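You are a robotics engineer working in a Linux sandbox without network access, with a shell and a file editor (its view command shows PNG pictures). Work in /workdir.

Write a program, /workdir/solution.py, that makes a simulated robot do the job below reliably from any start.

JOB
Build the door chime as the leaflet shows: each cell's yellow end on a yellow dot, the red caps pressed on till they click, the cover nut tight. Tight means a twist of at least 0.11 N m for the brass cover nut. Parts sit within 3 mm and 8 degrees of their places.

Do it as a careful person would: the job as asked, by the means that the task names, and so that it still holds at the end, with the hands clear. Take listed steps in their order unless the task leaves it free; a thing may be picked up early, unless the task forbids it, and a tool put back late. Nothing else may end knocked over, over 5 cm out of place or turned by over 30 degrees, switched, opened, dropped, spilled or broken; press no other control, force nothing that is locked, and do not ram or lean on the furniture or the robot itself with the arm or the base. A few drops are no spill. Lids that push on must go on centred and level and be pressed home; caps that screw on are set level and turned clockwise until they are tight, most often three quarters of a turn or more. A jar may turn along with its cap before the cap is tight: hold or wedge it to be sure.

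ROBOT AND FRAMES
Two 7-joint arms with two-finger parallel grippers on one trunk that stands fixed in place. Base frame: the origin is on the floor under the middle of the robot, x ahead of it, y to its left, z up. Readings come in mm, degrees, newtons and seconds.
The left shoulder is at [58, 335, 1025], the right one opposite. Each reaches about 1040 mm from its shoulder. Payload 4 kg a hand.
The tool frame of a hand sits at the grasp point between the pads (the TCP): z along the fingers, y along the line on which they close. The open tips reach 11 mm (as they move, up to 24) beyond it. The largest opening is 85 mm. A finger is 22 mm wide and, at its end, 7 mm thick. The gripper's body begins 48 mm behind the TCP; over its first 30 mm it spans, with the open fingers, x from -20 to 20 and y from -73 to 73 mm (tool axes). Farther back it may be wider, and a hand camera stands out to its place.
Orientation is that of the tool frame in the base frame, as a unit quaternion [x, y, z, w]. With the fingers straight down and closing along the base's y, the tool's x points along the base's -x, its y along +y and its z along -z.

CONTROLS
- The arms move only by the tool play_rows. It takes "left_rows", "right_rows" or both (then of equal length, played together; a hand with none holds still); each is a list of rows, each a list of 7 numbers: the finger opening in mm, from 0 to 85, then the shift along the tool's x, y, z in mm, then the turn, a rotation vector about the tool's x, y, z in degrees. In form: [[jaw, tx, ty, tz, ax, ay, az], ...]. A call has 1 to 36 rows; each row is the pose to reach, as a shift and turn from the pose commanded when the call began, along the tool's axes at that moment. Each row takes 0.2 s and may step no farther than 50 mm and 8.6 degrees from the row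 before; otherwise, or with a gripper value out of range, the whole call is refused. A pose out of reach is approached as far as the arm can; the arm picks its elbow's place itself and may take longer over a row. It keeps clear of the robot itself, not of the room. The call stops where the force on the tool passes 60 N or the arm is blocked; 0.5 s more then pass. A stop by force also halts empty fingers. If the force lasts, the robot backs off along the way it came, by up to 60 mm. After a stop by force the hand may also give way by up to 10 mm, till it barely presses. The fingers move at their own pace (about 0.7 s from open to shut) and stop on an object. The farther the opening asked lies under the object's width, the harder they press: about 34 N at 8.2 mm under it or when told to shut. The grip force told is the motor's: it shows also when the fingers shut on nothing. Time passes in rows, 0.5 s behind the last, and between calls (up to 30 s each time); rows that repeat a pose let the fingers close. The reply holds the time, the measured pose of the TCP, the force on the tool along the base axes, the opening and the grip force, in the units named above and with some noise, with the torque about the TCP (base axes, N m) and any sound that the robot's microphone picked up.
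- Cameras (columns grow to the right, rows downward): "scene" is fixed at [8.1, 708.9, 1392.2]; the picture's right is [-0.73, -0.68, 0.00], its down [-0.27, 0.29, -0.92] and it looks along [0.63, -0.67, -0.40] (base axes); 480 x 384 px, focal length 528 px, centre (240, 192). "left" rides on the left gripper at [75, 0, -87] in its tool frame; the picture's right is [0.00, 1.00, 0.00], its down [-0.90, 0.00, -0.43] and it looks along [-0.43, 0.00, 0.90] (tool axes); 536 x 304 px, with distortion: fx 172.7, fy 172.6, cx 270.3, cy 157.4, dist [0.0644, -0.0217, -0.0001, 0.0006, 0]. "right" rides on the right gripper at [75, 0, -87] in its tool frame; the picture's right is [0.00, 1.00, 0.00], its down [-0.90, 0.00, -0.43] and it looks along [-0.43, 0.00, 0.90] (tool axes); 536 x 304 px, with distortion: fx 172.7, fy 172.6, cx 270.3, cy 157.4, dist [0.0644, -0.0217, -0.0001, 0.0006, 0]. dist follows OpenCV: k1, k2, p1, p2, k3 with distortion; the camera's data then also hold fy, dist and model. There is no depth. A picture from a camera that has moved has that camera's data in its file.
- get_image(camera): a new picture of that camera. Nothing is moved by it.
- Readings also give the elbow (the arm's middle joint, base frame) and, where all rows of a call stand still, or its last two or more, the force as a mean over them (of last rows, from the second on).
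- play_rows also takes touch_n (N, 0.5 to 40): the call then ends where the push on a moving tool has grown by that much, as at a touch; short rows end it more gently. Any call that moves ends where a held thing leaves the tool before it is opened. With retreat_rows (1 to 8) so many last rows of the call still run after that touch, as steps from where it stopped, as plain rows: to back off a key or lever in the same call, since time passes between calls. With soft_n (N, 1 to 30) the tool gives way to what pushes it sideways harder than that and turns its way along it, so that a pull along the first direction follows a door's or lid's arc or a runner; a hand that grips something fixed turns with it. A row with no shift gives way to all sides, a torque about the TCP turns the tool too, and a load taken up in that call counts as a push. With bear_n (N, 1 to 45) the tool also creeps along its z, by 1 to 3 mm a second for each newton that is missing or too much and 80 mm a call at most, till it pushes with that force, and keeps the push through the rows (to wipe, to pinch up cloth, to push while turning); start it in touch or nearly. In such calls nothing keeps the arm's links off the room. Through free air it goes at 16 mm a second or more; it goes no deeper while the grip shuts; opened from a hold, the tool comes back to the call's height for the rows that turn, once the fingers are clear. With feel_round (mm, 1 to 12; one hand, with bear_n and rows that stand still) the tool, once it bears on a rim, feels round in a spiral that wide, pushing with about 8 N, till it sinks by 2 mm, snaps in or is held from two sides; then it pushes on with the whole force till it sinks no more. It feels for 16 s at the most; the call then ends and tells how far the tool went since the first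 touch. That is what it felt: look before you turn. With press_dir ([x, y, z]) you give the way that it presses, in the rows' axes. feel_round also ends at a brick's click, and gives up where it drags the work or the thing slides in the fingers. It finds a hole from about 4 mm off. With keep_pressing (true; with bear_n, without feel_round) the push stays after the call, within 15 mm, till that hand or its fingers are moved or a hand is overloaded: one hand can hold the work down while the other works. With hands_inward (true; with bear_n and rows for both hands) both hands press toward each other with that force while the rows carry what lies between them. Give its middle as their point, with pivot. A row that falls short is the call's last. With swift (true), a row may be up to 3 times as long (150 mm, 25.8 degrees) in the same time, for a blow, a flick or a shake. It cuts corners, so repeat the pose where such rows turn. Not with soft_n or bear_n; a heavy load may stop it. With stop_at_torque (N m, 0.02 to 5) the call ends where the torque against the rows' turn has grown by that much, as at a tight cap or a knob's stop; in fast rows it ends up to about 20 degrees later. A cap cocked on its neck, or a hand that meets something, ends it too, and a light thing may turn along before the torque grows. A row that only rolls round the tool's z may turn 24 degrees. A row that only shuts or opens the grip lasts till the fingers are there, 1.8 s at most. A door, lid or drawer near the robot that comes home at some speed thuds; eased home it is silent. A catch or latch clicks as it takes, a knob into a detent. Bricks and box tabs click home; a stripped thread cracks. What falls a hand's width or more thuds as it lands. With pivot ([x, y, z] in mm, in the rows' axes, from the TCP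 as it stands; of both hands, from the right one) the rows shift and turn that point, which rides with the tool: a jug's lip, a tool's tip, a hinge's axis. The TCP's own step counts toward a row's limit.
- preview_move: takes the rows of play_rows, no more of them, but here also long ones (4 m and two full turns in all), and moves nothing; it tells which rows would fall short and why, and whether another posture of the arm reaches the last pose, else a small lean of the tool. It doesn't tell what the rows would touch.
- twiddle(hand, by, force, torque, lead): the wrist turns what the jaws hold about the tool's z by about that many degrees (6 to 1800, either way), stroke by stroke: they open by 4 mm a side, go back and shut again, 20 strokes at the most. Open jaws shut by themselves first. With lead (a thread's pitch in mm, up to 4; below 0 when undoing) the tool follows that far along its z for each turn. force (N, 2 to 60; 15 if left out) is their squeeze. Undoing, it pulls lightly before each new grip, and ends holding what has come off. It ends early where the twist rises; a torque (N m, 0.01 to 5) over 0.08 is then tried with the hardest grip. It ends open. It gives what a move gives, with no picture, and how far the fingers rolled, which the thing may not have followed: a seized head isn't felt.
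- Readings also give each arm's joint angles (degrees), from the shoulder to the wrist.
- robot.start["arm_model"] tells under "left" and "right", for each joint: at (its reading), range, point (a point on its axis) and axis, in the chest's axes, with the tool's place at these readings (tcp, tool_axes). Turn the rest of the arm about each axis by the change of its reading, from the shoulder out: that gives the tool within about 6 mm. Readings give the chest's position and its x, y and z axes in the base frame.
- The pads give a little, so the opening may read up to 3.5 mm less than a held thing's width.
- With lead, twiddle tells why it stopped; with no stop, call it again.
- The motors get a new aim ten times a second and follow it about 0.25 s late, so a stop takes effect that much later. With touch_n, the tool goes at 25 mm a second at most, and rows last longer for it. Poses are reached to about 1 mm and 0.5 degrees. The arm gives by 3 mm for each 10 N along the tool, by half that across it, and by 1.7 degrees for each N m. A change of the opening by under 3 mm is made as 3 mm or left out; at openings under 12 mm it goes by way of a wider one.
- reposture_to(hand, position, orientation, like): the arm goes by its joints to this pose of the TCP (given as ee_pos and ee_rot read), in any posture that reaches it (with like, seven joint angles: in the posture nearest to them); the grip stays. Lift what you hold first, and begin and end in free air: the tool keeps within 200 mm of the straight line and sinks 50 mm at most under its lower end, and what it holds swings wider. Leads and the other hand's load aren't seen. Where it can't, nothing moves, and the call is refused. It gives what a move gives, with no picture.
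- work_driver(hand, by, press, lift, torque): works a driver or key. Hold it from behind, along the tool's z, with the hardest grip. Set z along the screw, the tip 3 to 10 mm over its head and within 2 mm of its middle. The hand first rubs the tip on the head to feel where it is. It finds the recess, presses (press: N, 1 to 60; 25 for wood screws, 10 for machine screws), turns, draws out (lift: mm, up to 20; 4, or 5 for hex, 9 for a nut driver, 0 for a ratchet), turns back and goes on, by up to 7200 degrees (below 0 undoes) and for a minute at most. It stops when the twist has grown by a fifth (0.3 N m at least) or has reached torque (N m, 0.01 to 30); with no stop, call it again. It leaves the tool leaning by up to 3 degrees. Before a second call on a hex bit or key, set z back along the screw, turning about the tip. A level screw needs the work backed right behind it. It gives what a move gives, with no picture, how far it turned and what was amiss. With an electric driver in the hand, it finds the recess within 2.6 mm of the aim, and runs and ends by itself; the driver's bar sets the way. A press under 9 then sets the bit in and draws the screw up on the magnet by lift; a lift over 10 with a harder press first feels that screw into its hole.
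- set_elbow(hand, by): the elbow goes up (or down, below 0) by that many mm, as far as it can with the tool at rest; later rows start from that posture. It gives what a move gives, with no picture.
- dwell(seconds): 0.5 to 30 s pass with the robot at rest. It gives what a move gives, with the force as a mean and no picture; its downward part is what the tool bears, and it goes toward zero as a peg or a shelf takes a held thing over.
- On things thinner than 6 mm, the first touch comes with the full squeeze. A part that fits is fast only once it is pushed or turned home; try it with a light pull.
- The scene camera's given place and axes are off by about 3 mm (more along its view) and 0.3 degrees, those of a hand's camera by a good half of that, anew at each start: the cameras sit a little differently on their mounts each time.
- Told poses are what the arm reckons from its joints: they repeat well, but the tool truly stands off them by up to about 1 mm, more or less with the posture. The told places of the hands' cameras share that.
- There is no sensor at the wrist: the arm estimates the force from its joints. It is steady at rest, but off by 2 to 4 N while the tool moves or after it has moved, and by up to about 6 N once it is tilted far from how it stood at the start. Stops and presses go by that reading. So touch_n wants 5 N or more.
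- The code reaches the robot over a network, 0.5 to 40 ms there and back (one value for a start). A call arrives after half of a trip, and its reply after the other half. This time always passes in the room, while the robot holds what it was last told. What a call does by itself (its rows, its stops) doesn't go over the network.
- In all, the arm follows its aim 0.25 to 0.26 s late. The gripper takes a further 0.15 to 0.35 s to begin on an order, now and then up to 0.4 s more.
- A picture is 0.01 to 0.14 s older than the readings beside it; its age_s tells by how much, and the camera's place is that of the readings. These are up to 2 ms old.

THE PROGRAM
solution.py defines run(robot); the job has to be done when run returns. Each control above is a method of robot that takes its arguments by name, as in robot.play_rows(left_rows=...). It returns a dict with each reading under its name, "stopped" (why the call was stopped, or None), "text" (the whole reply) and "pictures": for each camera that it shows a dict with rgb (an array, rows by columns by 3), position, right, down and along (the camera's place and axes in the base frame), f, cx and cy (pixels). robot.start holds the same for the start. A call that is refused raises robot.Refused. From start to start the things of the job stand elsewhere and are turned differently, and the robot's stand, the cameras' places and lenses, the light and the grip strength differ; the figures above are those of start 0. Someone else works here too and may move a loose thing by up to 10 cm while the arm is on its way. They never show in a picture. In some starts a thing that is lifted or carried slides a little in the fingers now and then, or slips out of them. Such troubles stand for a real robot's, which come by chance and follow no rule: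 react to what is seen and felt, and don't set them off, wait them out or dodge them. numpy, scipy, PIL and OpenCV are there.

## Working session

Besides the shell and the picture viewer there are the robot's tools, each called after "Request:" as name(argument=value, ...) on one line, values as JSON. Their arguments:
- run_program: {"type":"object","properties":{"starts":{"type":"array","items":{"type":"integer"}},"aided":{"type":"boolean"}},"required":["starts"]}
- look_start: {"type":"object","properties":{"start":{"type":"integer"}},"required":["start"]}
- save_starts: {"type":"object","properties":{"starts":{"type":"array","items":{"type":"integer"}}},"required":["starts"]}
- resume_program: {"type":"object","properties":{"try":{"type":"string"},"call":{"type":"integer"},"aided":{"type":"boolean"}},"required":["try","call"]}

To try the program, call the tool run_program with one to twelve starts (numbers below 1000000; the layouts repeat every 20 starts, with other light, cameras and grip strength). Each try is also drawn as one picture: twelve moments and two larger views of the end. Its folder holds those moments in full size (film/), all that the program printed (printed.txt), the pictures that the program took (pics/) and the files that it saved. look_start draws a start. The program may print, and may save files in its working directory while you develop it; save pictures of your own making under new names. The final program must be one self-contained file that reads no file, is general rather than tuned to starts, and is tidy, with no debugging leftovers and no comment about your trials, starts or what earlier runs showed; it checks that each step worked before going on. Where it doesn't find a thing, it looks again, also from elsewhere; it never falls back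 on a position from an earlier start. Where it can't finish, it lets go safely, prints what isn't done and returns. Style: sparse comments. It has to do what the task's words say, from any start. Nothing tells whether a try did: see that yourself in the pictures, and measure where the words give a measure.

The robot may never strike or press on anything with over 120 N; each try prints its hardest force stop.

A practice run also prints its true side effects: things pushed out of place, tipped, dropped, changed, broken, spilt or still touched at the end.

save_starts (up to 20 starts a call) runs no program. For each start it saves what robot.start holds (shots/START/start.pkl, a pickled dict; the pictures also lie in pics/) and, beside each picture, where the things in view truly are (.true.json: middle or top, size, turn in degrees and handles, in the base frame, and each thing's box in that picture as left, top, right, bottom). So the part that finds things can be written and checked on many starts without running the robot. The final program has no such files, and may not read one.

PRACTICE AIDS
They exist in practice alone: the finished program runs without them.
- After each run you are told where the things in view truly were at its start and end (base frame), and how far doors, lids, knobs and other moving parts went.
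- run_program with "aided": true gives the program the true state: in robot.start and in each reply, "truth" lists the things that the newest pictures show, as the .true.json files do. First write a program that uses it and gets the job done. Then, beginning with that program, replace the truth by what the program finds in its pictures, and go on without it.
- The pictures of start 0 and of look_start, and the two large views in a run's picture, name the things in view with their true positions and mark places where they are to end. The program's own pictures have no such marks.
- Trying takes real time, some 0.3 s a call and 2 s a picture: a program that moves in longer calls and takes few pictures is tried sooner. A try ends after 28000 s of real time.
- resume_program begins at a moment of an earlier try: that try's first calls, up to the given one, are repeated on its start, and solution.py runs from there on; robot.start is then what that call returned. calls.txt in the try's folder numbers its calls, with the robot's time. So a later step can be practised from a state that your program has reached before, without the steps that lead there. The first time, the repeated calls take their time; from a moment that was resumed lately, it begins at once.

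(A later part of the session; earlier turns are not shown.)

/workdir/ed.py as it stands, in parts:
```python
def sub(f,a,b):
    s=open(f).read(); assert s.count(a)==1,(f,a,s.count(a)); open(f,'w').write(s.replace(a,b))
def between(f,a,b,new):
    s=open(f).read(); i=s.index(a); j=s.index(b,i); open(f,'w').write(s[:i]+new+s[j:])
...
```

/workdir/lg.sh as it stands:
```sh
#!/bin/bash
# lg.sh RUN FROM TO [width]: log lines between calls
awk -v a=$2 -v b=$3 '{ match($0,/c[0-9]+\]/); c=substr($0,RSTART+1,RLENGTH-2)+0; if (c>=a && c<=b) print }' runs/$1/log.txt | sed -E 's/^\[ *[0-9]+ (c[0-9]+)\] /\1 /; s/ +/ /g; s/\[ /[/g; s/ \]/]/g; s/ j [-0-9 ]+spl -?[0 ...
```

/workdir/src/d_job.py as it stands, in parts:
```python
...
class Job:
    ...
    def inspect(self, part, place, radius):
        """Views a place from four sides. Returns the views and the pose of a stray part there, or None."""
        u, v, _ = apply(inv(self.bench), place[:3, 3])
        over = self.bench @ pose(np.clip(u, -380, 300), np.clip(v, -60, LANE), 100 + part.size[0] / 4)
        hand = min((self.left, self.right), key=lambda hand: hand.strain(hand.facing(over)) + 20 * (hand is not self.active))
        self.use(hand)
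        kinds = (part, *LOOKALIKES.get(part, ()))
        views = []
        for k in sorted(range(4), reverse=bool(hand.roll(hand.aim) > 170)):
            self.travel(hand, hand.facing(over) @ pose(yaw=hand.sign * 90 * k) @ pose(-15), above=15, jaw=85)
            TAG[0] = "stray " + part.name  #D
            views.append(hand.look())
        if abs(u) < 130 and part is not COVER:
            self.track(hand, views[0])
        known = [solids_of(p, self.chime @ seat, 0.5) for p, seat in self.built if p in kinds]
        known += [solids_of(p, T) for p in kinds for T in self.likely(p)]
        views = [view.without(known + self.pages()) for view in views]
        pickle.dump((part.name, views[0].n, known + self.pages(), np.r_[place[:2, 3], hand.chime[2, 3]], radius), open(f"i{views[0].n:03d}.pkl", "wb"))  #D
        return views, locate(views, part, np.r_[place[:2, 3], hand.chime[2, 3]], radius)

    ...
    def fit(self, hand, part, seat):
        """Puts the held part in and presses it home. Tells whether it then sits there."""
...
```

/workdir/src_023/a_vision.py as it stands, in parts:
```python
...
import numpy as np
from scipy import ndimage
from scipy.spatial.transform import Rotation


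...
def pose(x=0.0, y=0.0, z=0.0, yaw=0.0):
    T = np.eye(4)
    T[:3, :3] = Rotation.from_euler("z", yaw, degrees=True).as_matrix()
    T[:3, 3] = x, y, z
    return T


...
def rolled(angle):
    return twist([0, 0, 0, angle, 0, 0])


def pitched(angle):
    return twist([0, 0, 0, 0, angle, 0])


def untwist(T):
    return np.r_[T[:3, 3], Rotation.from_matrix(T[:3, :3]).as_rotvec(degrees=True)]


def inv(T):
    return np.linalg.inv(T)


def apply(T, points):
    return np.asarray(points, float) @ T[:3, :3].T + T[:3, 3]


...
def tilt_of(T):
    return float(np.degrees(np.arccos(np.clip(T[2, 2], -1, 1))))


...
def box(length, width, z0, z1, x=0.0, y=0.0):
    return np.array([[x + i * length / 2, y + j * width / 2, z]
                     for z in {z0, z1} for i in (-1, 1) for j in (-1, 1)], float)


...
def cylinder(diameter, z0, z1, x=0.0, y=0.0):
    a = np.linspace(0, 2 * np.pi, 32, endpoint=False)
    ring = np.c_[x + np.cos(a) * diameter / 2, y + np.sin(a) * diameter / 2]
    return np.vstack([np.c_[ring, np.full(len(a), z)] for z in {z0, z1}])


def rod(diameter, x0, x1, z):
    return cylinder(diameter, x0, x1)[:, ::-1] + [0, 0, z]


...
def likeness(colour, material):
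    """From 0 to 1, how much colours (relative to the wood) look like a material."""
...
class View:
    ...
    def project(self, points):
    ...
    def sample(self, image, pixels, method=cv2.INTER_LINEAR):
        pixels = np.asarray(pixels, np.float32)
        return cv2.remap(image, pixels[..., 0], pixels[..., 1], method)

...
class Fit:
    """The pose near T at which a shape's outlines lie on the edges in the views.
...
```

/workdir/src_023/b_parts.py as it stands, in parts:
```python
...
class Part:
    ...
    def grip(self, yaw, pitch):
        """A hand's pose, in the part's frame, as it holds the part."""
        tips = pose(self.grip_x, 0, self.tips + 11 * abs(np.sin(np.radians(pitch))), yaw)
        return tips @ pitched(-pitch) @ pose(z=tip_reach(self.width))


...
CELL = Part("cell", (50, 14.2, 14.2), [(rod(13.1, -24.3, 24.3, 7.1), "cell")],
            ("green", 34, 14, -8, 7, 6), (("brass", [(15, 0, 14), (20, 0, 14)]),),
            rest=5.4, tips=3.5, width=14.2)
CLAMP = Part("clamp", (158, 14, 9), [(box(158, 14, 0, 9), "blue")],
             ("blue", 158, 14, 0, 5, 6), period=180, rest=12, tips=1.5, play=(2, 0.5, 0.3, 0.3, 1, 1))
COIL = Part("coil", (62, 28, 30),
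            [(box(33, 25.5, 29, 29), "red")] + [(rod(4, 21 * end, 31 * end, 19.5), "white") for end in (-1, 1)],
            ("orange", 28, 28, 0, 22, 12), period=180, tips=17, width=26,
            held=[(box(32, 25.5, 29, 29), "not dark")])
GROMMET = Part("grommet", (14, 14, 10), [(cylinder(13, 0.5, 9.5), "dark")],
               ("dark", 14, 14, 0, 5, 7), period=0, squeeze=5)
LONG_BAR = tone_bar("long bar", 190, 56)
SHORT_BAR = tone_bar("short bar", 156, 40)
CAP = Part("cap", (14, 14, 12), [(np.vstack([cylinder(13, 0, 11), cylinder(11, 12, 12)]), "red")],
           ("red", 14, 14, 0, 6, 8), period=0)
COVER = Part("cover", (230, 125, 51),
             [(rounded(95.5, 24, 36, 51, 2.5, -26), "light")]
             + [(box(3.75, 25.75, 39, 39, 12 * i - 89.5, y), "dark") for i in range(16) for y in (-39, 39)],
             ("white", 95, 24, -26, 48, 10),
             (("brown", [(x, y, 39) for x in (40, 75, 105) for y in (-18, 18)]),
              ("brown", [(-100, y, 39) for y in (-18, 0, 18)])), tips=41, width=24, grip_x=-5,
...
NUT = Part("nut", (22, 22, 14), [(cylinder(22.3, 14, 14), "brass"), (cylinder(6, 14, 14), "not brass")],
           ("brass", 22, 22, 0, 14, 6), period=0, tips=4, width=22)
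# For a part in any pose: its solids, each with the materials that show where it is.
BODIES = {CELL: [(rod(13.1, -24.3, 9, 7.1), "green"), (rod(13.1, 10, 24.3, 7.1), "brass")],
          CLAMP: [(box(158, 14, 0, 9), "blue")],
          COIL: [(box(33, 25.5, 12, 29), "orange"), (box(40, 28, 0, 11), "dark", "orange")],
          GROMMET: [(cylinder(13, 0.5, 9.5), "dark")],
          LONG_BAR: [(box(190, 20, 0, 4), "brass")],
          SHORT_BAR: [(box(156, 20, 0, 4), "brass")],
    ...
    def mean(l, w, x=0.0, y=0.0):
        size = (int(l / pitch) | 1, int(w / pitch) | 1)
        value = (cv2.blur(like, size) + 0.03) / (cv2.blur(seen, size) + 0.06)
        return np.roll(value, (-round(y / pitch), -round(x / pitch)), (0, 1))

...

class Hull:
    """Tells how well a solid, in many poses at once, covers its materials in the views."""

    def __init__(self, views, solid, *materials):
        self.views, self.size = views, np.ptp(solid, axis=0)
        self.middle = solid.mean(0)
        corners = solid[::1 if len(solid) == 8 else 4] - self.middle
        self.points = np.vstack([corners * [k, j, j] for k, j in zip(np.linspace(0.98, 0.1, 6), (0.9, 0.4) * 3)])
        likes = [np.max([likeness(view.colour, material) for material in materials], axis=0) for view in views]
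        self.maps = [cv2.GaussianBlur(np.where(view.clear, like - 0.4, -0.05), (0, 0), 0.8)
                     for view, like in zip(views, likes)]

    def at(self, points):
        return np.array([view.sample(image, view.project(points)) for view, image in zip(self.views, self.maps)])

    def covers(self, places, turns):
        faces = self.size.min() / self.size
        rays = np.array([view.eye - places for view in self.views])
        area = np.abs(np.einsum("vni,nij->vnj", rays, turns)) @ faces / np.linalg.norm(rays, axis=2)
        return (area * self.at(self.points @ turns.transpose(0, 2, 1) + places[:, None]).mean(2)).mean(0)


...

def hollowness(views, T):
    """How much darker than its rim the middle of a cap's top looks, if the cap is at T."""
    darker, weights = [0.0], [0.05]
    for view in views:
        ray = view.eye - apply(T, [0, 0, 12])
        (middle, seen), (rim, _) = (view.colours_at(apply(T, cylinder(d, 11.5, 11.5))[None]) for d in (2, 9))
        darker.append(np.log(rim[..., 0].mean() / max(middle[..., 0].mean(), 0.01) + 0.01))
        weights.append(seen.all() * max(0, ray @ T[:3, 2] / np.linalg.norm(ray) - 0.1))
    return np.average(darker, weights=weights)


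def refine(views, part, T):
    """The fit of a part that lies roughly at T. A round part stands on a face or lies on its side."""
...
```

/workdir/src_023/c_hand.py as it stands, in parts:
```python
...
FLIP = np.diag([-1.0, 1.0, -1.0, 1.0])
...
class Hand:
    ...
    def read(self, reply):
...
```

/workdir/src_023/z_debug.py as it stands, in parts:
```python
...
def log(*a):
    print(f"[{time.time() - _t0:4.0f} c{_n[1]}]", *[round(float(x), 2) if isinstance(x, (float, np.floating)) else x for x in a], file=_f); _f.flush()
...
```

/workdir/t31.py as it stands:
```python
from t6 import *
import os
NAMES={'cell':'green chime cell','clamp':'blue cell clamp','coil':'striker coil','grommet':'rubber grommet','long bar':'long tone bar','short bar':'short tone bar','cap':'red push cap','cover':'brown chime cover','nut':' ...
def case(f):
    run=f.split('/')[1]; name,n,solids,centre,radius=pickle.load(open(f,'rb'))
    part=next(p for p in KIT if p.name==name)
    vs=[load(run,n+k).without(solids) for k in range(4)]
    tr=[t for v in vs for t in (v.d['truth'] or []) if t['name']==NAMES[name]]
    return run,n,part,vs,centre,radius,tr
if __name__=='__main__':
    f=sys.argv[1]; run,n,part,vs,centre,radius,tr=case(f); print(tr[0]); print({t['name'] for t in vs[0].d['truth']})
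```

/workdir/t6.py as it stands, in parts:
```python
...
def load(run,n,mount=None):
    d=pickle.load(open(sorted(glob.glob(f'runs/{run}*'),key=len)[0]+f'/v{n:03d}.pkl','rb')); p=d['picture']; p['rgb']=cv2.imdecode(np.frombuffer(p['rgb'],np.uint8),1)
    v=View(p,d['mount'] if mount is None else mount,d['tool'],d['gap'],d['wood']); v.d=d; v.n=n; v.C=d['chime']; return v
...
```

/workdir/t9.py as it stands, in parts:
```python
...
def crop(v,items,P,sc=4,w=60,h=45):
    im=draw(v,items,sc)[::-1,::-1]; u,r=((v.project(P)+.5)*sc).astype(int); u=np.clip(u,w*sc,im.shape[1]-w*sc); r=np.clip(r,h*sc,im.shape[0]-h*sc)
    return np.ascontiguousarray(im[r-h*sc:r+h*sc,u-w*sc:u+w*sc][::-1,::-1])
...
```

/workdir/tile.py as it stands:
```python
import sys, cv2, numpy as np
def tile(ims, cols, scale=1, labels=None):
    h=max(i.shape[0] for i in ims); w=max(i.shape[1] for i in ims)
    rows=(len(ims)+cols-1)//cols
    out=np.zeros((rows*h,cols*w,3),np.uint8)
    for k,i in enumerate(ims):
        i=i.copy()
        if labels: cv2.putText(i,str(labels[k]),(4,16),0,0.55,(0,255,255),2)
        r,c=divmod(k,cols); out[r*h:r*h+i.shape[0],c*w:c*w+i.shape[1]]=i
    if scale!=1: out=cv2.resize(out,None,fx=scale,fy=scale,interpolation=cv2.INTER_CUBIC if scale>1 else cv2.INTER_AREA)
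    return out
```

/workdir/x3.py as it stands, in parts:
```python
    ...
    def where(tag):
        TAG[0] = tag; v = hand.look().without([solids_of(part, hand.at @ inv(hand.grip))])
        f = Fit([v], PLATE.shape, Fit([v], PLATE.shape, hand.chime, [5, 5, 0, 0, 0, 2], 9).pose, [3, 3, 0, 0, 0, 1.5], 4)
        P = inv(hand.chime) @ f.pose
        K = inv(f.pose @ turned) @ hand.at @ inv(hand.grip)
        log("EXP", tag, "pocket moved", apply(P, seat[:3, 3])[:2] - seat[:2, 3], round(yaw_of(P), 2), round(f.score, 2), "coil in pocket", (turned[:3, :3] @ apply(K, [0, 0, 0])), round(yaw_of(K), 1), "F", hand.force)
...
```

```bash
cd /workdir && ./lg.sh 023_start4 84 98 260 | cut -c1-260; grep -h -i -E "hardest|force stop" runs/02[023]*/printed.txt | sort | uniq -c | head; ls runs/023_start4 | grep -v -E "pkl|bin"; python3 - <<'EOF'
import pickle
c=pickle.load(open('mine/cases023.pkl','rb'))
for f,tr,ce,r in c['cap']:
    import numpy as np
    if tr:
        t=min(tr,key=lambda t:np.linalg.norm(np.array(t['centre'])-ce)); print(f[9:],t['centre'],t['tilt'],t['foot_top_z'])
print([ (f,len(tr)) for f,tr,ce,r in c['nut']])
EOF
```

```text
c84 l at [-43.59 1.05 44.5] yaw 180 tilt 0.3 err [0.56 -0.39 3.] F [0.4 -1.2 4.7] gap 13.9 18.1 
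c85 l at [-43.59 1.65 41.1] yaw 180 tilt 0.6 err [0.56 0.21 8.6] F [-1.3 -1.6 17.] gap 13.9 17.9 {tn: 25} 
c85 DOWN cell [0.56 0.21 2.6] [-1.6 1.3 17.]
c86 l at [-43.69 1.65 41.1] yaw 180 tilt 0.7 err [-0.1 -0. 0.] F [1.3 1. 5.3] gap 13.9 17.6 
c87 l at [-43.59 1.65 41.1] yaw 180 tilt 0.6 err [0.05 0. 0.] F [0.8 1.3 1.2] gap 18.0 0.0 
c88 l at [-43.79 2.35 65.] yaw 180 tilt 0.6 err [-0.18 0.7 -2.8] F [-0.4 2.8 0.4] gap 18.0 0.1 
c89 l at [-43.69 -0.35 65.1] yaw 180 tilt 0.3 err [0.31 -0.35 -0.1] F [0.7 0.9 1.4] gap 0.0 19.2 
c90 l at [-44.09 -0.65 52.5] yaw 180 tilt 0.3 err [-0.09 -0.65 10.3] F [0.6 1.5 2.7] gap 0.0 19.5 {tn: 8} row 9 : TOUCH
c90 PRESSED cell 0 3.3 [1.5 -0.6 2.7] 0
c91 l at [-43.99 -0.65 52.2] yaw 180 tilt 0.2 err [0.1 0. 5.7] F [-1.2 -0.7 10.7] gap 0.0 15.4 
c91 PRESSED cell 6 3.0 [-0.7 1.2 10.7] 0
c92 l at [-43.99 -0.65 52.1] yaw 180 tilt 0.3 err [0.1 0. 11.6] F [-3.2 -2.71 19.3] gap 0.0 15.4 
c92 PRESSED cell 12 2.9 [-2.7 3.2 19.3] 0
c93 l at [-43.99 -0.55 52.] yaw 180 tilt 0.6 err [0.1 0.1 17.5] F [-5.09 -4.71 27.9] gap 0.0 14.8 
c93 PRESSED cell 18 2.8 [-4.7 5.1 27.9] 0
c94 l at [-44.19 0.65 49.4] yaw 180 tilt 0.5 err [-0.1 1.3 20.9] F [-0.3 0.3 1.9] gap 0.0 15.4 row 3 : the force on the tool passed its limit at 60 N (the readings are from after the stop); the commanded pose is now the measured one
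c95 l at [-44.69 0.05 82.5] yaw 180 tilt 0.4 err [-0.5 -0.6 -0.9] F [1.4 -0.4 -0.1] gap 0.0 18.9 
c96 l at [0.78 -40.07 100.2] yaw 180 tilt 0.2 err [0.78 -0.07 0.2] F [0.6 2.3 0.] gap 0.0 19.2 
c97 view 23 left offer 
c97 chime [0.01 0.95 -0.22] 0.98 351 [0.06 0.04 0.03] -0.09
c98 l at [-44.09 -0.17 64.7] yaw 180 tilt 0.2 err [-0.09 -0.17 -0.5] F [0.79 2.3 -0.1] gap 0.0 19.4 
calls.txt
film
film.png
log.txt
pics
printed.txt
solution.py
start3/i102.pkl [450.0, 27.0, 919.0] 0 [913.0, 925.0]
start3/i106.pkl [450.0, 27.0, 919.0] 0 [913.0, 925.0]
start3/i110.pkl [451.0, 28.0, 919.0] 0 [913.0, 925.0]
start3/i114.pkl [419.0, 90.0, 911.0] 0 [905.0, 917.0]
start3/i124.pkl [520.0, -28.0, 939.0] 0 [933.0, 945.0]
start3/i128.pkl [520.0, -28.0, 939.0] 0 [933.0, 945.0]
start3/i145.pkl [386.0, 123.0, 912.0] 87 [902.0, 921.0]
start3/i149.pkl [418.0, 127.0, 911.0] 180 [905.0, 917.0]
start3/i153.pkl [418.0, 109.0, 911.0] 180 [905.0, 917.0]
start3/i157.pkl [418.0, 109.0, 911.0] 180 [905.0, 917.0]
start3/i161.pkl [419.0, 128.0, 912.0] 87 [902.0, 921.0]
start3/i165.pkl [418.0, 124.0, 911.0] 0 [905.0, 917.0]
[('runs/023_start3/i175.pkl', 0), ('runs/023_start3/i179.pkl', 0), ('runs/023_start3/i192.pkl', 0), ('runs/023_start3/i196.pkl', 0), ('runs/023_start3/i200.pkl', 0), ('runs/023_start3/i204.pkl', 0), ('runs/023_start3/i208.pkl', 0), ('runs/023_start3/i221.pkl', 0), ('runs/023_start3/i225.pkl', 0), ('runs/023_start3/i229.pkl', 0), ('runs/023_start3/i233.pkl', 0), ('runs/023_start3/i237.pkl', 0), ('runs/023_start3/i250.pkl', 0), ('runs/023_start3/i254.pkl', 0), ('runs/023_start3/i258.pkl', 0), ('runs/023_start3/i262.pkl', 0), ('runs/023_start3/i266.pkl', 0), ('runs/023_start3/i270.pkl', 0), ('runs/023_start6/i112.pkl', 0)]
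```

```bash
cd /workdir && python3 - <<'EOF'
import pickle
c=pickle.load(open('mine/cases023.pkl','rb'))
for f,tr,ce,r in c['cap'][4:7]: print(f,[(t['centre'],t['tilt']) for t in tr])
d=pickle.load(open('runs/023_start3/v176.pkl','rb')); print([(t['name'],t['centre']) for t in d['truth']])
EOF
./lg.sh 023_start3 620 680 150 | grep -E "plan|seen|held|ends|STEP|DOWN|view.*(hover|offer)"; ./lg.sh 023_start3 790 860 150 | grep -v -E " at \[|view|chime" | head -30;  ./lg.sh 023_start6 588 640 150 | grep -v -E " at \[|chime" | head -30
```

```text
runs/023_start3/i124.pkl [([386.0, 123.0, 912.0], 87), ([519.0, -140.0, 939.0], 0), ([520.0, -28.0, 939.0], 0)]
runs/023_start3/i128.pkl [([386.0, 123.0, 912.0], 87), ([519.0, -140.0, 939.0], 0), ([520.0, -28.0, 939.0], 0)]
runs/023_start3/i145.pkl [([386.0, 123.0, 912.0], 87), ([520.0, -140.0, 939.0], 0), ([520.0, -28.0, 939.0], 0)]
[('rubber grommet', [520.0, -140.0, 924.0]), ('green chime cell', [476.0, -68.0, 923.0]), ('rubber grommet', [430.0, -43.0, 924.0]), ('green chime cell', [476.0, -40.0, 923.0]), ('rubber grommet', [430.0, -124.0, 924.0]), ('green chime cell', [476.0, -96.0, 923.0]), ('rubber grommet', [521.0, -28.0, 924.0]), ('green chime cell', [476.0, -12.0, 923.0]), ('long tone bar', [520.0, -84.0, 931.0]), ('short tone bar', [430.0, -83.0, 931.0]), ('blue cell clamp', [476.0, -54.0, 935.0]), ('striker coil', [475.0, -174.0, 928.0]), ('brown chime cover', [474.0, -84.0, 938.0]), ('red push cap', [430.0, -124.0, 939.0]), ('red push cap', [520.0, -140.0, 939.0]), ('red push cap', [520.0, -28.0, 939.0])]
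c628 ends [np.float64(-0.028675404619469217), np.float64(0.0)]
c636 ends [np.float64(-0.03620121247490826), np.float64(0.0)]
c636 plan cap left 0.01 [-7.48 -81.51 0.2] [0. 0. 25.5 0. 0. 0.]
c638 view 132 left hover cap
c638 seen [-0.08 -0.15 0. -0. -0. -0.] [1.0]
c644 view 133 left offer cap
c644 held [-0.39 -0.19 -0. 0. -0. -0.] 0.94 15 [0.2 0.21 0. 0. 0. 0.] True
c649 DOWN cap 0 [0.46 0.21 1.3] [-0.3 -0.3 9.1]
c657 STEP cap
c659 view 134 left offer cap
c661 view 135 left offer cap
c663 view 136 left offer cap
c665 view 137 left offer cap
c665 plan cap left 0.01 [-204.76 -88.81 -0.] [0. 0. 25.5 0. 0. 0.]
c667 view 138 left hover cap
c667 seen [0.31 0.14 -0. -0. -0. 0.] [0.52]
c673 view 139 left offer cap
c673 held [-0.1 -0.08 -0. 0. -0. 0.] 0.44 12 [0.28 0.25 0. 0. 0. 0.] True
c794 stances 0.8 1.0
c794 ends [np.float64(0.029628480877684802), np.float64(0.29851436184917607)]
c794 located cap 0.55 1.0 81 [419.27 127.28 910.96] 89.44
c794 resting 0.06 89.44 0.02 0.79 True 0.0
c794 RETRIEVE cap 9.13 14 2.5 -4 [-210.97 -55.93 -0.74 0.86 0.23 -177.1]
c800 release 16.92 61.62 [-220.29 -55. 22.94] 118.99 58.0
c800 PUT BACK
c812 stances 0.96 0.68
c812 ends [np.float64(-0.032271880784406556), np.float64(0.0)]
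c812 located cap 0.68 0.96 76 [418.63 122.56 910.48] 1.04
c812 resting -0.42 1.04 -0.11 0.95 True 0.0
c812 plan cap left 0.01 [-206.33 -56.57 0.2] [0. 0. 25.5 0. 0. 0.]
c815 seen [-0.25 0.1 0. -0. -0. 0.] [0.9230769230769231]
c821 held [0.01 -0.11 -0. 0. -0. 0.] 0.73 11 [0.21 0.22 0. 0. 0. 0.] True
c826 DOWN cap 0 [0.13 0.51 1.2] [-1.4 0.1 8.5]
c831 PRESSED cap 0 1.4 [-0.3 -1.8 2.8] 0
c832 PRESSED cap 6 1.1 [-1.2 -0.4 10.5] 0
c833 PRESSED cap 12 0.0 [-3.4 1.6 17.9] 1
c834 STEP cover
c834 plan cover right 9.98 [249.84 199.99 0.] [-5. 0. 64.72 0. 0. 0.]
c839 seen [0.03 0.58 0. -0. -0. 0.03] [0.9606099110546379]
c845 held [-0.11 -0.06 0.07 -0.06 -0.07 -0.24] 0.96 853 [0.06 0.06 0.07 0.07 0.09 0.02] False
c850 DOWN cover 0 [0.01 0.34 0.26] [-2.1 -0.4 7.4]
c855 PRESSED cover 0 0.4 [0.7 0.1 2.1] 0
c856 PRESSED cover 6 0.3 [-0.7 -0.6 10.1] 0
c857 PRESSED cover 12 0.2 [-2.9 -1.7 20.3] 0
c858 STEP nut
c858 plan nut right 0.68 [296.63 77.92 -0.] [0. 0. 27.86 0. 0. -15.]
c860 seen [-0.2 0.05 -0. -0. -0. -0.] [0.7962962962962963]
c588 INJECT nut [65.98 -97.14 99.72]
c589 SLIPPED nut
c591 view 112 right stray nut
c593 view 113 right stray nut
c595 view 114 right stray nut
c597 view 115 right stray nut
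c600 view 116 right stray nut
c602 view 117 right stray nut
c604 view 118 right stray nut
c606 view 119 right stray nut
c608 view 120 right stray nut
c608 stock nut [([347.0, -33.0], [0.8, 0.9])]
c608 plan nut right 0.03 [47.49 -82.24 0.] [0. 0. 27.86 0. 0. 0.]
c610 view 121 right hover nut
c610 seen [-0.18 0.37 -0. -0. 0. -0.] [0.7169811320754716]
c616 view 122 right offer nut
c616 held [0.19 0.21 0. -0. -0. 0.] 0.65 30 [0.14 0.17 0. 0. 0. 0.] True
c621 DOWN nut 0 [-0.1 0.17 -0.6] [1.3 -0.2 1.4]
c626 PRESSED nut 0 0.3 [0.6 -0.6 0.8] 0
c629 view 123 right nut
c639 view 124 right nut
```

```bash
cd /workdir && cat > t35.py <<'EOF'
from t31 import *
from t9 import crop
sc,w,h=map(int,sys.argv[1:4]); ims=[]; mat=sys.argv[4]
for a in sys.argv[5:]:
    f,*P=a.split(':')
    run,n,part,vs,centre,radius,tr=case('runs/023_start'+f+'.pkl')
    P=np.array(P,float) if P else np.array(min(tr,key=lambda t:np.linalg.norm(np.array(t['centre'])-centre))['centre'])
    for v in vs: ims.append(crop(v,[],P,sc=sc,w=w,h=h))
    for v in vs:
        v.rgb=np.dstack([likeness(v.colour,mat)*255]*3); ims.append(crop(v,[],P,sc=sc,w=w,h=h))
cv2.imwrite('mine/o.png',tile(ims,8))
EOF
grep -h -A1 "view 17[5-9] \|view 11[2] " runs/023_start3/log.txt | head -4 | cut -c1-100; python3 t35.py 1 110 100 brass 6/i112:347:-33:912 3/i175:474:-150:950 7/i096 3/i069 3/i081 6/i094
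```

```text
[1289 c546]   view 112 right stray cap
[1291 c547]     r at [-94.64 -25.07 103.4 ] yaw 90 tilt 0.2 err [-0.   0.2 -0.1] F [-0.81  0.59 -0.7
--
[2225 c867]   view 175 right stray nut
```

View /workdir/mine/o.png

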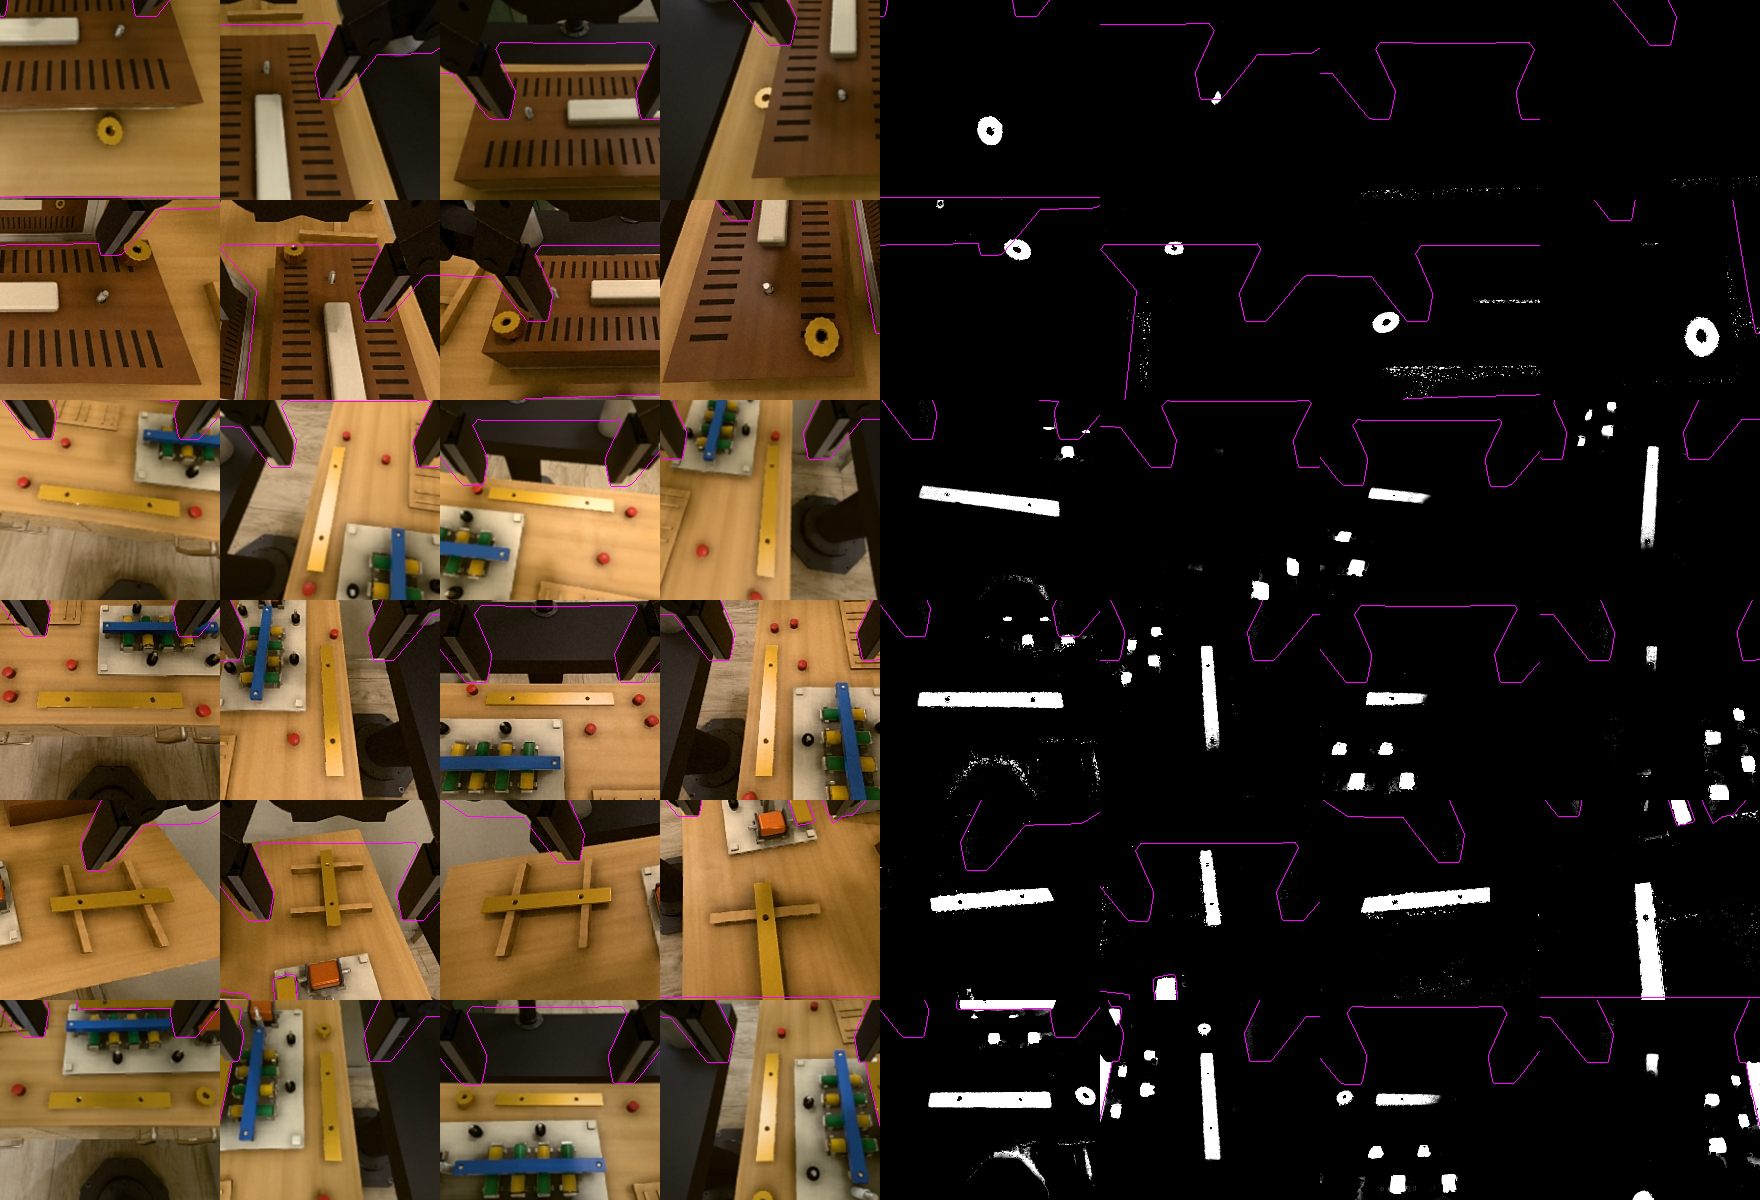

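```bash
cd /workdir && cat > t36.py <<'EOF'
from t31 import *
from t9 import crop
f=sorted(glob.glob('runs/023_start5/i*.pkl'))[-1]; run,n,part,vs,centre,radius,tr=case(f); t=min(tr,key=lambda t:np.linalg.norm(np.array(t['centre'])-[401,-25,927])); print(f,t)
ims=[crop(v,[],np.array(t['centre']),sc=6,w=33,h=33) for v in vs]
for run,n in (('023_start7',44),('023_start7',50),('023_start7',56),('023_start3',55)):
    v=load(run,n); print(v.d['tag']); T=v.tool@FLIP@inv(COIL.grip(0,0)); fit=Fit([v],COIL.held,T,COIL.play,4); print(fit.score,fit.support)
    ims.append(crop(v,[(COIL.held,fit.pose)],apply(T,[0,0,20]),sc=4,w=50,h=50))
cv2.imwrite('mine/o.png',tile(ims,4))
EOF
python3 t36.py; grep -h -A2 "offer coil" runs/02[023]*/log.txt | grep held | sed -E 's/ +/ /g; s/\[ /[/g' | awk '{print $4,$5,$10,$11}' | tr '\n' ';'
```

```text
runs/023_start5/i100.pkl {'name': 'rubber grommet', 'centre': [402.0, -25.0, 928.0], 'size': [14.0, 14.0, 10.0], 'yaw': -170.0, 'tilt': 136, 'foot_top_z': [918.0, 939.0]}
offer coil
0.1111111111111111 4
offer coil
0.2777777777777778 10
offer coil
0.9714285714285714 34
offer coil
0.8918918918918919 33
[-0.39 -0.05 ] 0.46;[-0.85 0.03 ] 0.39;[0.08 -0.06 ] 0.44;[0.14 -0.03 ] 0.42;[-3.64 0.1 ] 0.24;[-3.63 0.15 ] 0.29;[0.5 0.03 ] 0.29;[0.47 0.07 ] 0.51;[-0.97 0.08 ] 0.51;[-0.74 -0.13 ] 0.33;[1.13 -0.13 ] 0.45;[0.83 0.21 ] 0.51;[-0.37 0.19 ] 0.16;[-1.17 -0.07 ] 0.43;[-3.87 0.18 ] 0.29;[-0.3 0.26 ] 0.49;[-0.93 -0. ] 0.94;[-0.27 0. ] 0.94;[-0.12 0.03 ] 0.92;[0.94 0. ] 0.94;[0.88 0. ] 0.97;[-0.25 0. ] 0.87;[-1.45 -0.03 ] 0.95;[-0.28 0. ] 0.97;[-2.48 -0.02 ] 0.88;[-0.24 -0. ] 0.92;[1.36 0. ] 0.84;[0.27 0.01 ] 0.84;[-0.17 0.01 ] 0.89;[0.85 0. ] 0.91;[0.95 -0. ] 0.86;[0.26 0. ] 0.97;[-0.41 0. ] 0.86;[-0.12 0. ] 0.94;[-0.53 0.01 ] 0.92;[1.13 0.01 ] 0.11;[0.91 0.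 ] 0.25;[-0.92 0.02 ] 0.97;
```

View /workdir/mine/o.png

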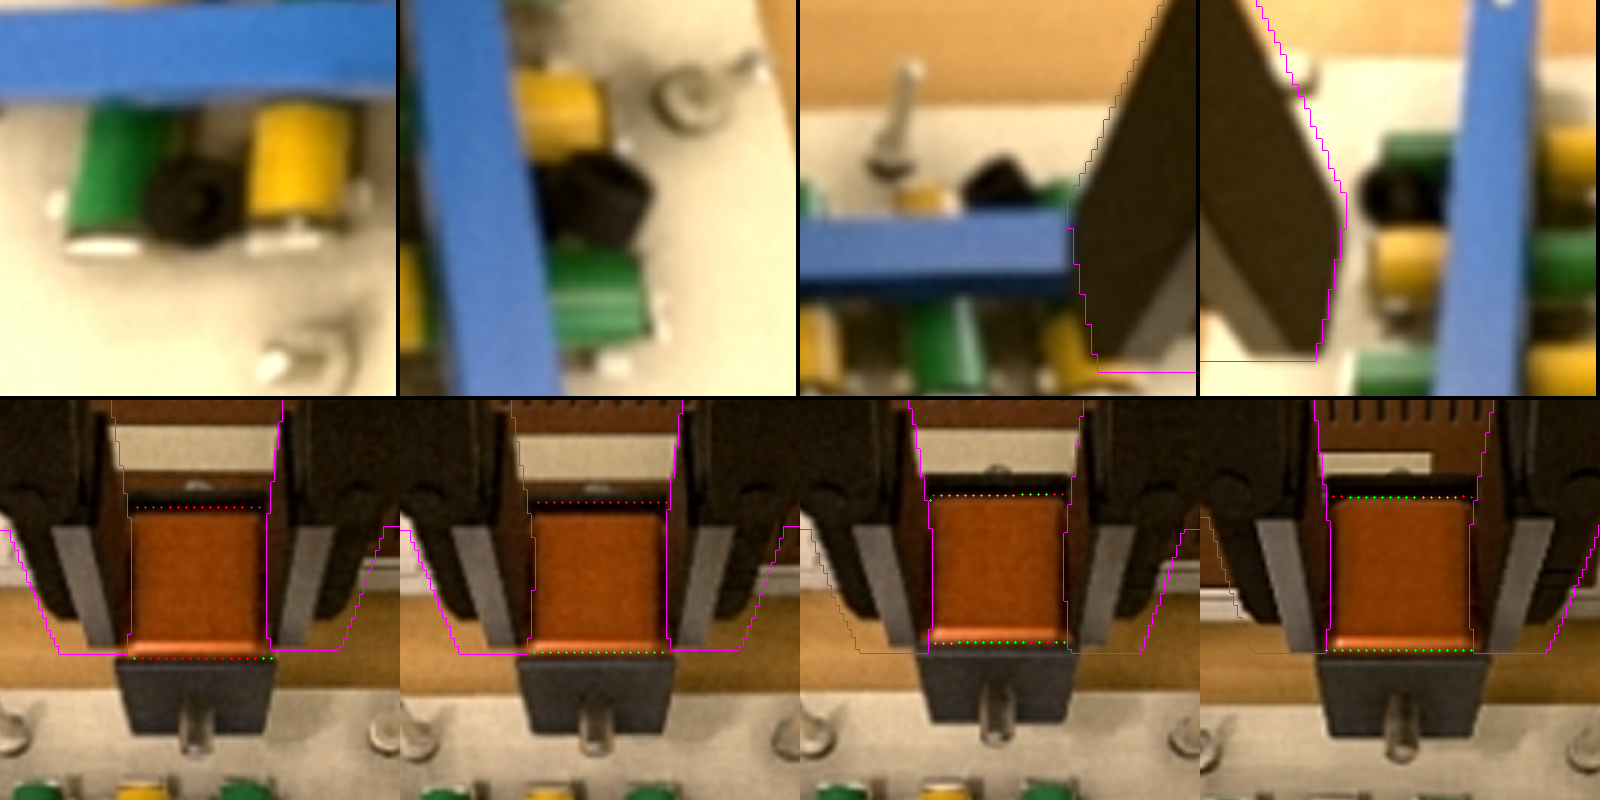

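```bash
cd /workdir && cat > t37.py <<'EOF'
from t31 import *
import re
for run in sorted(glob.glob('runs/02[13]*')):
    for n in re.findall(r'view (\d+) \w+ offer coil',open(run+'/log.txt').read()):
        v=load(run[5:],int(n)); t=[t for t in v.d['truth'] or [] if t['name']==NAMES['coil']]
        T=v.tool@FLIP@inv(COIL.grip(0,0)); out=[]
        for play in (COIL.play,(2,.3,.7,0,0,0),(2,.3,2,0,0,0)):
            fit=Fit([v],COIL.held,T,play,4); out+= [untwist(inv(T)@fit.pose)[[0,2]],round(fit.score,2),round(fit.swell,2)]
        print(run[5:],n,apply(inv(T),t[0]['centre'])[[0,2]]-[0,15] if t else None,t and t[0]['tilt'],*out,v.d['mount'][2].round(1))
EOF
python3 t37.py
```

```text
021_start1 30 [ 0.9  -0.22] 0 [ 0.16 -0.  ] 0.95 -0.41 [ 0.4  -0.32] 0.97 -0.36 [ 0.99 -1.11] 0.97 -0.23 -1.2
021_start11 30 [2.05 1.18] 1 [ 0.41 -0.  ] 0.97 -0.12 [ 0.45 -0.07] 0.97 -0.11 [ 0.59 -0.25] 0.97 -0.08 -0.1
021_start4 30 [ 0.7  -0.02] 1 [-1.03 -0.  ] 0.94 -0.38 [-0.74 -0.4 ] 1.0 -0.31 [-0.04 -1.32] 1.0 -0.15 1.5
021_start8 30 [ 1.95 -0.21] 0 [-0.37 -0.  ] 0.61 -0.41 [ 0.09 -0.44] 0.94 -0.45 [ 1.15 -1.78] 0.97 -0.33 -0.9
023_start1 56 [-0.    0.38] 0 [-0.32 -0.  ] 1.0 -0.41 [-0.07 -0.36] 1.0 -0.35 [ 0.59 -1.25] 1.0 -0.21 -1.0
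023_start3 55 [-0.2   1.08] 0 [-0.16 -0.  ] 0.89 -0.15 [-0.05 -0.15] 0.89 -0.14 [ 0.22 -0.53] 0.89 -0.08 3.4
023_start5 98 [ 1.7  -0.31] 0 [ 0.26 -0.  ] 0.94 -0.28 [ 0.41 -0.21] 0.94 -0.25 [ 0.8  -0.77] 0.97 -0.17 -1.0
023_start6 64 [ 2.7  -0.21] 0 [ 1.24 -0.  ] 0.92 -0.61 [ 1.58 -0.43] 0.92 -0.55 [ 2.36 -1.45] 0.97 -0.39 2.2
023_start7 44 [ 0.3  -2.42] 1 [-1.6 -0. ] 0.11 -0.39 [-1.07 -0.98] 0.8 -0.9 [ 0.89 -3.79] 0.92 -0.58 -1.8
023_start7 50 [ 0.72 -3.82] 1 [-0.48 -0.  ] 0.28 0.01 [-0.84 -1.05] 0.61 -0.99 [ 1.34 -4.51] 0.94 -0.72 -1.8
023_start7 56 [0.9  0.18] 0 [ 1.41 -0.  ] 0.97 -0.47 [ 1.62 -0.29] 0.97 -0.44 [ 2.13 -1.01] 0.97 -0.32 -1.8
```

```bash
cd /workdir && cat ed.py && cat > e.py <<'EOF'
from ed import *
sub(A,"from scipy import ndimage\n","from scipy import ndimage\nfrom scipy.spatial import ConvexHull\n")
sub(B,'''[(box(158, 14, 0, 9), "blue")],
             ("blue", 158, 14, 0, 5, 6)''','''[(box(158, 14, 3.5, 9), "blue")],
             ("blue", 158, 14, 0, 7, 6)''')
sub(B,'''period=180, tips=17, width=26,
            held=[(box(32, 25.5, 29, 29), "not dark")])''','''period=180, tips=17, width=26, play=(2, 0.3, 2, 0, 0, 0),
            held=[(box(32, 25.5, 28, 28), "not dark")])''')
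between(B,"BODIES = {CELL","LOOKALIKES",'''BODIES = {CELL: [(rod(13.1, -24.3, 9.5, 7.1), "green"), (rod(13.1, 9.5, 24.3, 7.1), "brass")],
          CLAMP: [(box(158, 14, 3.5, 9), "blue")],
          COIL: [(box(33, 25.5, 12, 29), "orange"), (box(40, 28, 0, 12), "dark")]
          + [(box(3.5, 28, 12, 30, x), "dark") for x in (-18.25, 18.25)],
          GROMMET: [(cylinder(13, 0.5, 9.5), "dark")],
          LONG_BAR: [(box(190, 20, 0, 4), "brass")],
          SHORT_BAR: [(box(156, 20, 0, 4), "brass")],
          CAP: [(cylinder(13, 0, 11.5), "red")],
          COVER: [(box(230, 125, 0, 39), "brown", "dark"), (box(95, 24, 39, 51, -26), "white")],
          NUT: [(cylinder(22, 0, 14), "brass")]}
''')
between(B,"class Hull:","def hollowness",'''class Skin:
    """Tells how well a part's outside, in many poses at once, covers its materials in the views."""

    def __init__(self, views, part):
        self.views, self.patches = views, []
        random = np.random.default_rng(0)
        hulls = [ConvexHull(solid - [0, 0, part.size[2] / 2]) for solid, *_ in BODIES[part]]
        step = sum(hull.area for hull in hulls) / (120 * len(hulls))
        for hull, (_, *materials) in zip(hulls, BODIES[part]):
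            facets = hull.points[hull.simplices]
            areas = np.linalg.norm(np.cross(*(facets[:, i] - facets[:, 0] for i in (1, 2))), axis=1) / 2
            k = np.searchsorted(np.cumsum(areas), np.arange(step / 2, areas.sum(), step))
            points, normals = (facets[k] * random.dirichlet([1, 1, 1], len(k))[..., None]).sum(1), hull.equations[k, :3]
            probes = np.c_[points + normals / 2, np.ones(len(k))]
            outside = np.all([(probes @ other.equations.T).max(1) > 0 for other in hulls], axis=0)
            if part is NUT:
                # Its knurled rim is too dull to be told from the bench.
                outside &= np.abs(normals[:, 2]) > 0.9
            likes = [np.max([likeness(view.colour, material) for material in materials], axis=0) for view in views]
            maps = [cv2.GaussianBlur(np.where(view.clear, like - 0.4, -0.05), (0, 0), 0.8)
                    for view, like in zip(views, likes)]
            self.patches.append((points[outside], normals[outside], maps))

    def at(self, points, patch=0):
        maps = self.patches[patch][2]
        return np.array([view.sample(image, view.project(points)) for view, image in zip(self.views, maps)])

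    def covers(self, places, turns):
        rays = np.array([view.eye - places for view in self.views])
        rays = np.einsum("vni,nij->vnj", rays / np.linalg.norm(rays, axis=2, keepdims=True), turns)
        total = sum((np.maximum(rays @ normals.T, 0) * self.at(points @ turns.transpose(0, 2, 1) + places[:, None], i)).sum(2)
                    for i, (points, normals, _) in enumerate(self.patches))
        # A view may be spoilt by glare, or by something in front of the part.
        return np.maximum(4 * total / sum(len(patch[0]) for patch in self.patches), -0.1).mean(0)


def rough_pose(views, part, centre, radius):
    """A random search for the pose, however tilted, in which the part covers most of its colours."""
    skin, random = Skin(views, part), np.random.default_rng(0)
    corners = np.vstack([points for points, *_ in skin.patches])

    def score(x):
        turns = Rotation.from_euler("xyz", x[:, 3:], degrees=True).as_matrix()
        value = skin.covers(x[:, :3], turns)
        if not part.period:
            value -= 0.6 * (skin.at(x[:, None, :3] + cylinder(part.width + 18, 0, 0)[::4]).mean((0, 2)) + 0.4)
        lowest = x[:, 2] + (turns[:, 2] @ corners.T).min(1)
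        return value - (np.abs(x[:, 4]) > 50) - 0.05 * np.maximum(centre[2] - 1 - lowest, 0)

    places = centre + [0, 0, 40] + random.uniform(-1, 1, (600, 500, 3)) * [radius, radius, 38]
    promise = (skin.at(places).mean(0) * random.uniform(0.5, 1, places.shape[:2])).ravel()
    places = places.reshape(-1, 3)[np.argsort(-promise)[:2000]].repeat(3, axis=0)
    x = np.c_[places, random.uniform(-1, 1, places.shape) * [25 if part is COVER else 180, 30, 180]]
    size = np.ptp(corners, axis=0)
    for noise in np.geomspace(2 + size[0] / 15, 0.3, 30):
        x = x[np.argsort(-score(x))[:60]]
        steps = random.normal(0, noise, (600, 6)) * np.r_[1, 1, 1, 100 / size[[1, 0, 0]]]
        steps[:, 3::2] += random.choice([0, 90, 180, -90], (600, 2), p=[0.85, 0.05, 0.05, 0.05])
        x = np.vstack([x, x.repeat(10, axis=0) + steps * (random.random((600, 6)) < 0.5)])
    scores = score(x)
    x, y, z, roll, pitch, yaw = x[scores.argmax()]
    return pose(x, y, z, yaw) @ pitched(pitch) @ rolled(roll) @ pose(z=-part.size[2] / 2), scores.max()


''')
EOF
python3 e.py; cat > t38.py <<'EOF'
from t31 import *
from multiprocessing import Pool
cs=pickle.load(open('mine/cases023.pkl','rb'))
EXTRA={'runs/023_start6/i112.pkl':(347,-33,912)}
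def log(*a): pass
import t6; t6.log=log
def one(f):
    run,n,part,vs,centre,radius,tr=case(f); t0=time.time()
    T,c=rough_pose(vs,part,centre,radius); fit=refine(vs,part,T); h=[0,0,part.size[2]/2]
    s=f'{f[14:-4]} {part.name[:5]} cov {c:.2f} tilt {tilt_of(T):3.0f} fit {fit.score:.2f} tilt {tilt_of(fit.pose):3.0f}'
    if tr:
        t=min(tr,key=lambda t:np.linalg.norm(np.array(t['centre'])-apply(T,h)))
        s+=f" true {t['tilt']:3d} d {np.round(apply(T,h)-t['centre']).astype(int)} {np.round(apply(fit.pose,h)-t['centre']).astype(int)}"
    else: s+=f' at {np.round(apply(T,h))}'
    return s.replace('  ',' ')
if __name__=='__main__':
    fs=[]
    for name in sys.argv[1:]:
        last=None
        for f,tr,ce,r in cs[name]:
            t=min(tr,key=lambda t:np.linalg.norm(np.array(t['centre'])-ce)) if tr else None
            if (t is None and name!='nut') or 'start0' in f: continue
            key=(f[:16],t['tilt']//8,t['centre'][2]//3,t['centre'][1]//30) if t else f
            if key!=last: fs.append(f)
            last=key
    if 'nut' in sys.argv: fs=[f for f in fs if f[-7:-4] in('175','179','112') or 'nut' not in pickle.load(open(f,'rb'))[0]]
    for s in Pool(2).imap(one,fs): print(s,flush=True)
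EOF
time python3 t38.py coil clamp "long bar" "short bar" nut
```

```text
def sub(f,a,b):
    s=open(f).read(); assert s.count(a)==1,(f,a,s.count(a)); open(f,'w').write(s.replace(a,b))
def between(f,a,b,new):
    s=open(f).read(); i=s.index(a); j=s.index(b,i); open(f,'w').write(s[:i]+new+s[j:])
A,B,C,D='src/a_vision.py','src/b_parts.py','src/c_hand.py','src/d_job.py'
3/i030 coil cov 0.31 tilt 22 fit 0.55 tilt 25 true 22 d [ 0 0 -2] [-1 1 0]
3/i038 coil cov 0.29 tilt 11 fit 0.53 tilt 20 true 19 d [ 0 -1 -2] [-1 0 0]
3/i042 coil cov 0.25 tilt 98 fit 0.09 tilt 98 true  0 d [-190  96  12] [-190  94  12]
3/i046 coil cov 0.36 tilt 116 fit 0.03 tilt 117 true  0 d [-135  72  3] [-135  72  2]
4/i082 coil cov 0.39 tilt 72 fit 0.41 tilt 63 true 58 d [ 2 1 -2] [ 1 0 -1]
7/i045 coil cov 0.16 tilt 124 fit 0.08 tilt 123 true  0 d [-189 106  69] [-188 108  69]
9/i030 coil cov 0.30 tilt 87 fit 0.42 tilt 89 true 90 d [ 0 0 -1] [ 0 -1 0]
1/i033 clamp cov 0.55 tilt  4 fit 0.88 tilt  4 true  2 d [ 0 -3 -4] [1 0 0]
1/i041 clamp cov 0.39 tilt 29 fit 0.97 tilt 26 true  0 d [ 0 -3 -1] [0 0 1]
2/i047 clamp cov 0.49 tilt 42 fit 0.72 tilt 34 true  6 d [-1 -5 -3] [-1 -1 1]
2/i055 clamp cov 0.47 tilt 25 fit 0.89 tilt 23 true  2 d [ 0 -6 -2] [ 0 -1 1]
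2/i071 clamp cov 0.32 tilt 63 fit 0.97 tilt 29 true  0 d [ 2 -3 1] [1 0 1]
2/i083 clamp cov 0.33 tilt 64 fit 0.96 tilt 31 true  0 d [ 3 -4 1] [ 2 -1 2]
2/i087 clamp cov 0.34 tilt 145 fit 0.98 tilt 22 true  0 d [-1 1 2] [ 1 -1 1]
4/i029 clamp cov 0.60 tilt 21 fit 0.92 tilt 21 true  2 d [ 1 3 -2] [ 1 -1 1]
4/i057 clamp cov 0.53 tilt 33 fit 0.96 tilt 22 true  0 d [2 2 0] [2 0 2]
5/i067 clamp cov 0.59 tilt 167 fit 0.78 tilt 11 true 14 d [1 1 2] [0 1 2]
5/i075 clamp cov 0.66 tilt 161 fit 0.91 tilt 22 true 10 d [1 3 0] [-1 1 1]
5/i083 clamp cov 0.37 tilt 29 fit 0.98 tilt 25 true  0 d [ 0 -4 -1] [-1 0 1]
6/i037 clamp cov 0.54 tilt 24 fit 0.91 tilt 24 true 11 d [ 0 -2 -3] [ 0 -1 1]
6/i053 clamp cov 0.70 tilt 32 fit 0.79 tilt 32 true 21 d [ 1 4 -4] [ 1 0 -3]
6/i057 clamp cov 0.55 tilt 166 fit 0.97 tilt 19 true  0 d [1 0 1] [-1 0 1]
7/i033 clamp cov 0.57 tilt 36 fit 0.86 tilt 25 true  0 d [ 0 -2 -2] [0 1 2]
3/i065 long cov 0.82 tilt 175 fit 0.74 tilt 12 true 163 d [ 0 -1 -4] [-1 0 0]
3/i069 long cov 0.33 tilt 167 fit 0.83 tilt  9 true 180 d [0 3 1] [-1 0 0]
7/i088 long cov 0.66 tilt 158 fit 0.80 tilt  4 true  1 d [ 1 -1 -4] [1 1 0]
7/i096 long cov 0.30 tilt 165 fit 0.86 tilt 13 true  0 d [0 5 1] [-1 1 1]
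3/i081 short cov 0.67 tilt 165 fit 0.85 tilt  9 true  0 d [ 0 -5 -1] [ 0 -1 1]
3/i091 short cov 0.67 tilt 162 fit 0.56 tilt 25 true 31 d [ 2 -1 -7] [ 0 0 -1]
3/i095 short cov 0.41 tilt 166 fit 0.93 tilt  9 true  0 d [-1 4 1] [-1 0 1]
6/i086 short cov 0.68 tilt 165 fit 0.70 tilt 14 true 12 d [ 1 -3 -1] [0 0 1]
6/i094 short cov 0.41 tilt 169 fit 0.72 tilt  5 true  0 d [0 4 1] [ 0 0 -1]
3/i175 nut cov 0.68 tilt 162 fit 0.57 tilt  3 at [ 512. -183. 960.]
3/i179 nut cov 0.48 tilt 165 fit 0.40 tilt 88 at [ 519. -181. 960.]
6/i112 nut cov 0.20 tilt  8 fit 0.38 tilt  4 at [349. -33. 914.]
real	0m25.133s
user	0m46.903s
sys	0m1.496s
```

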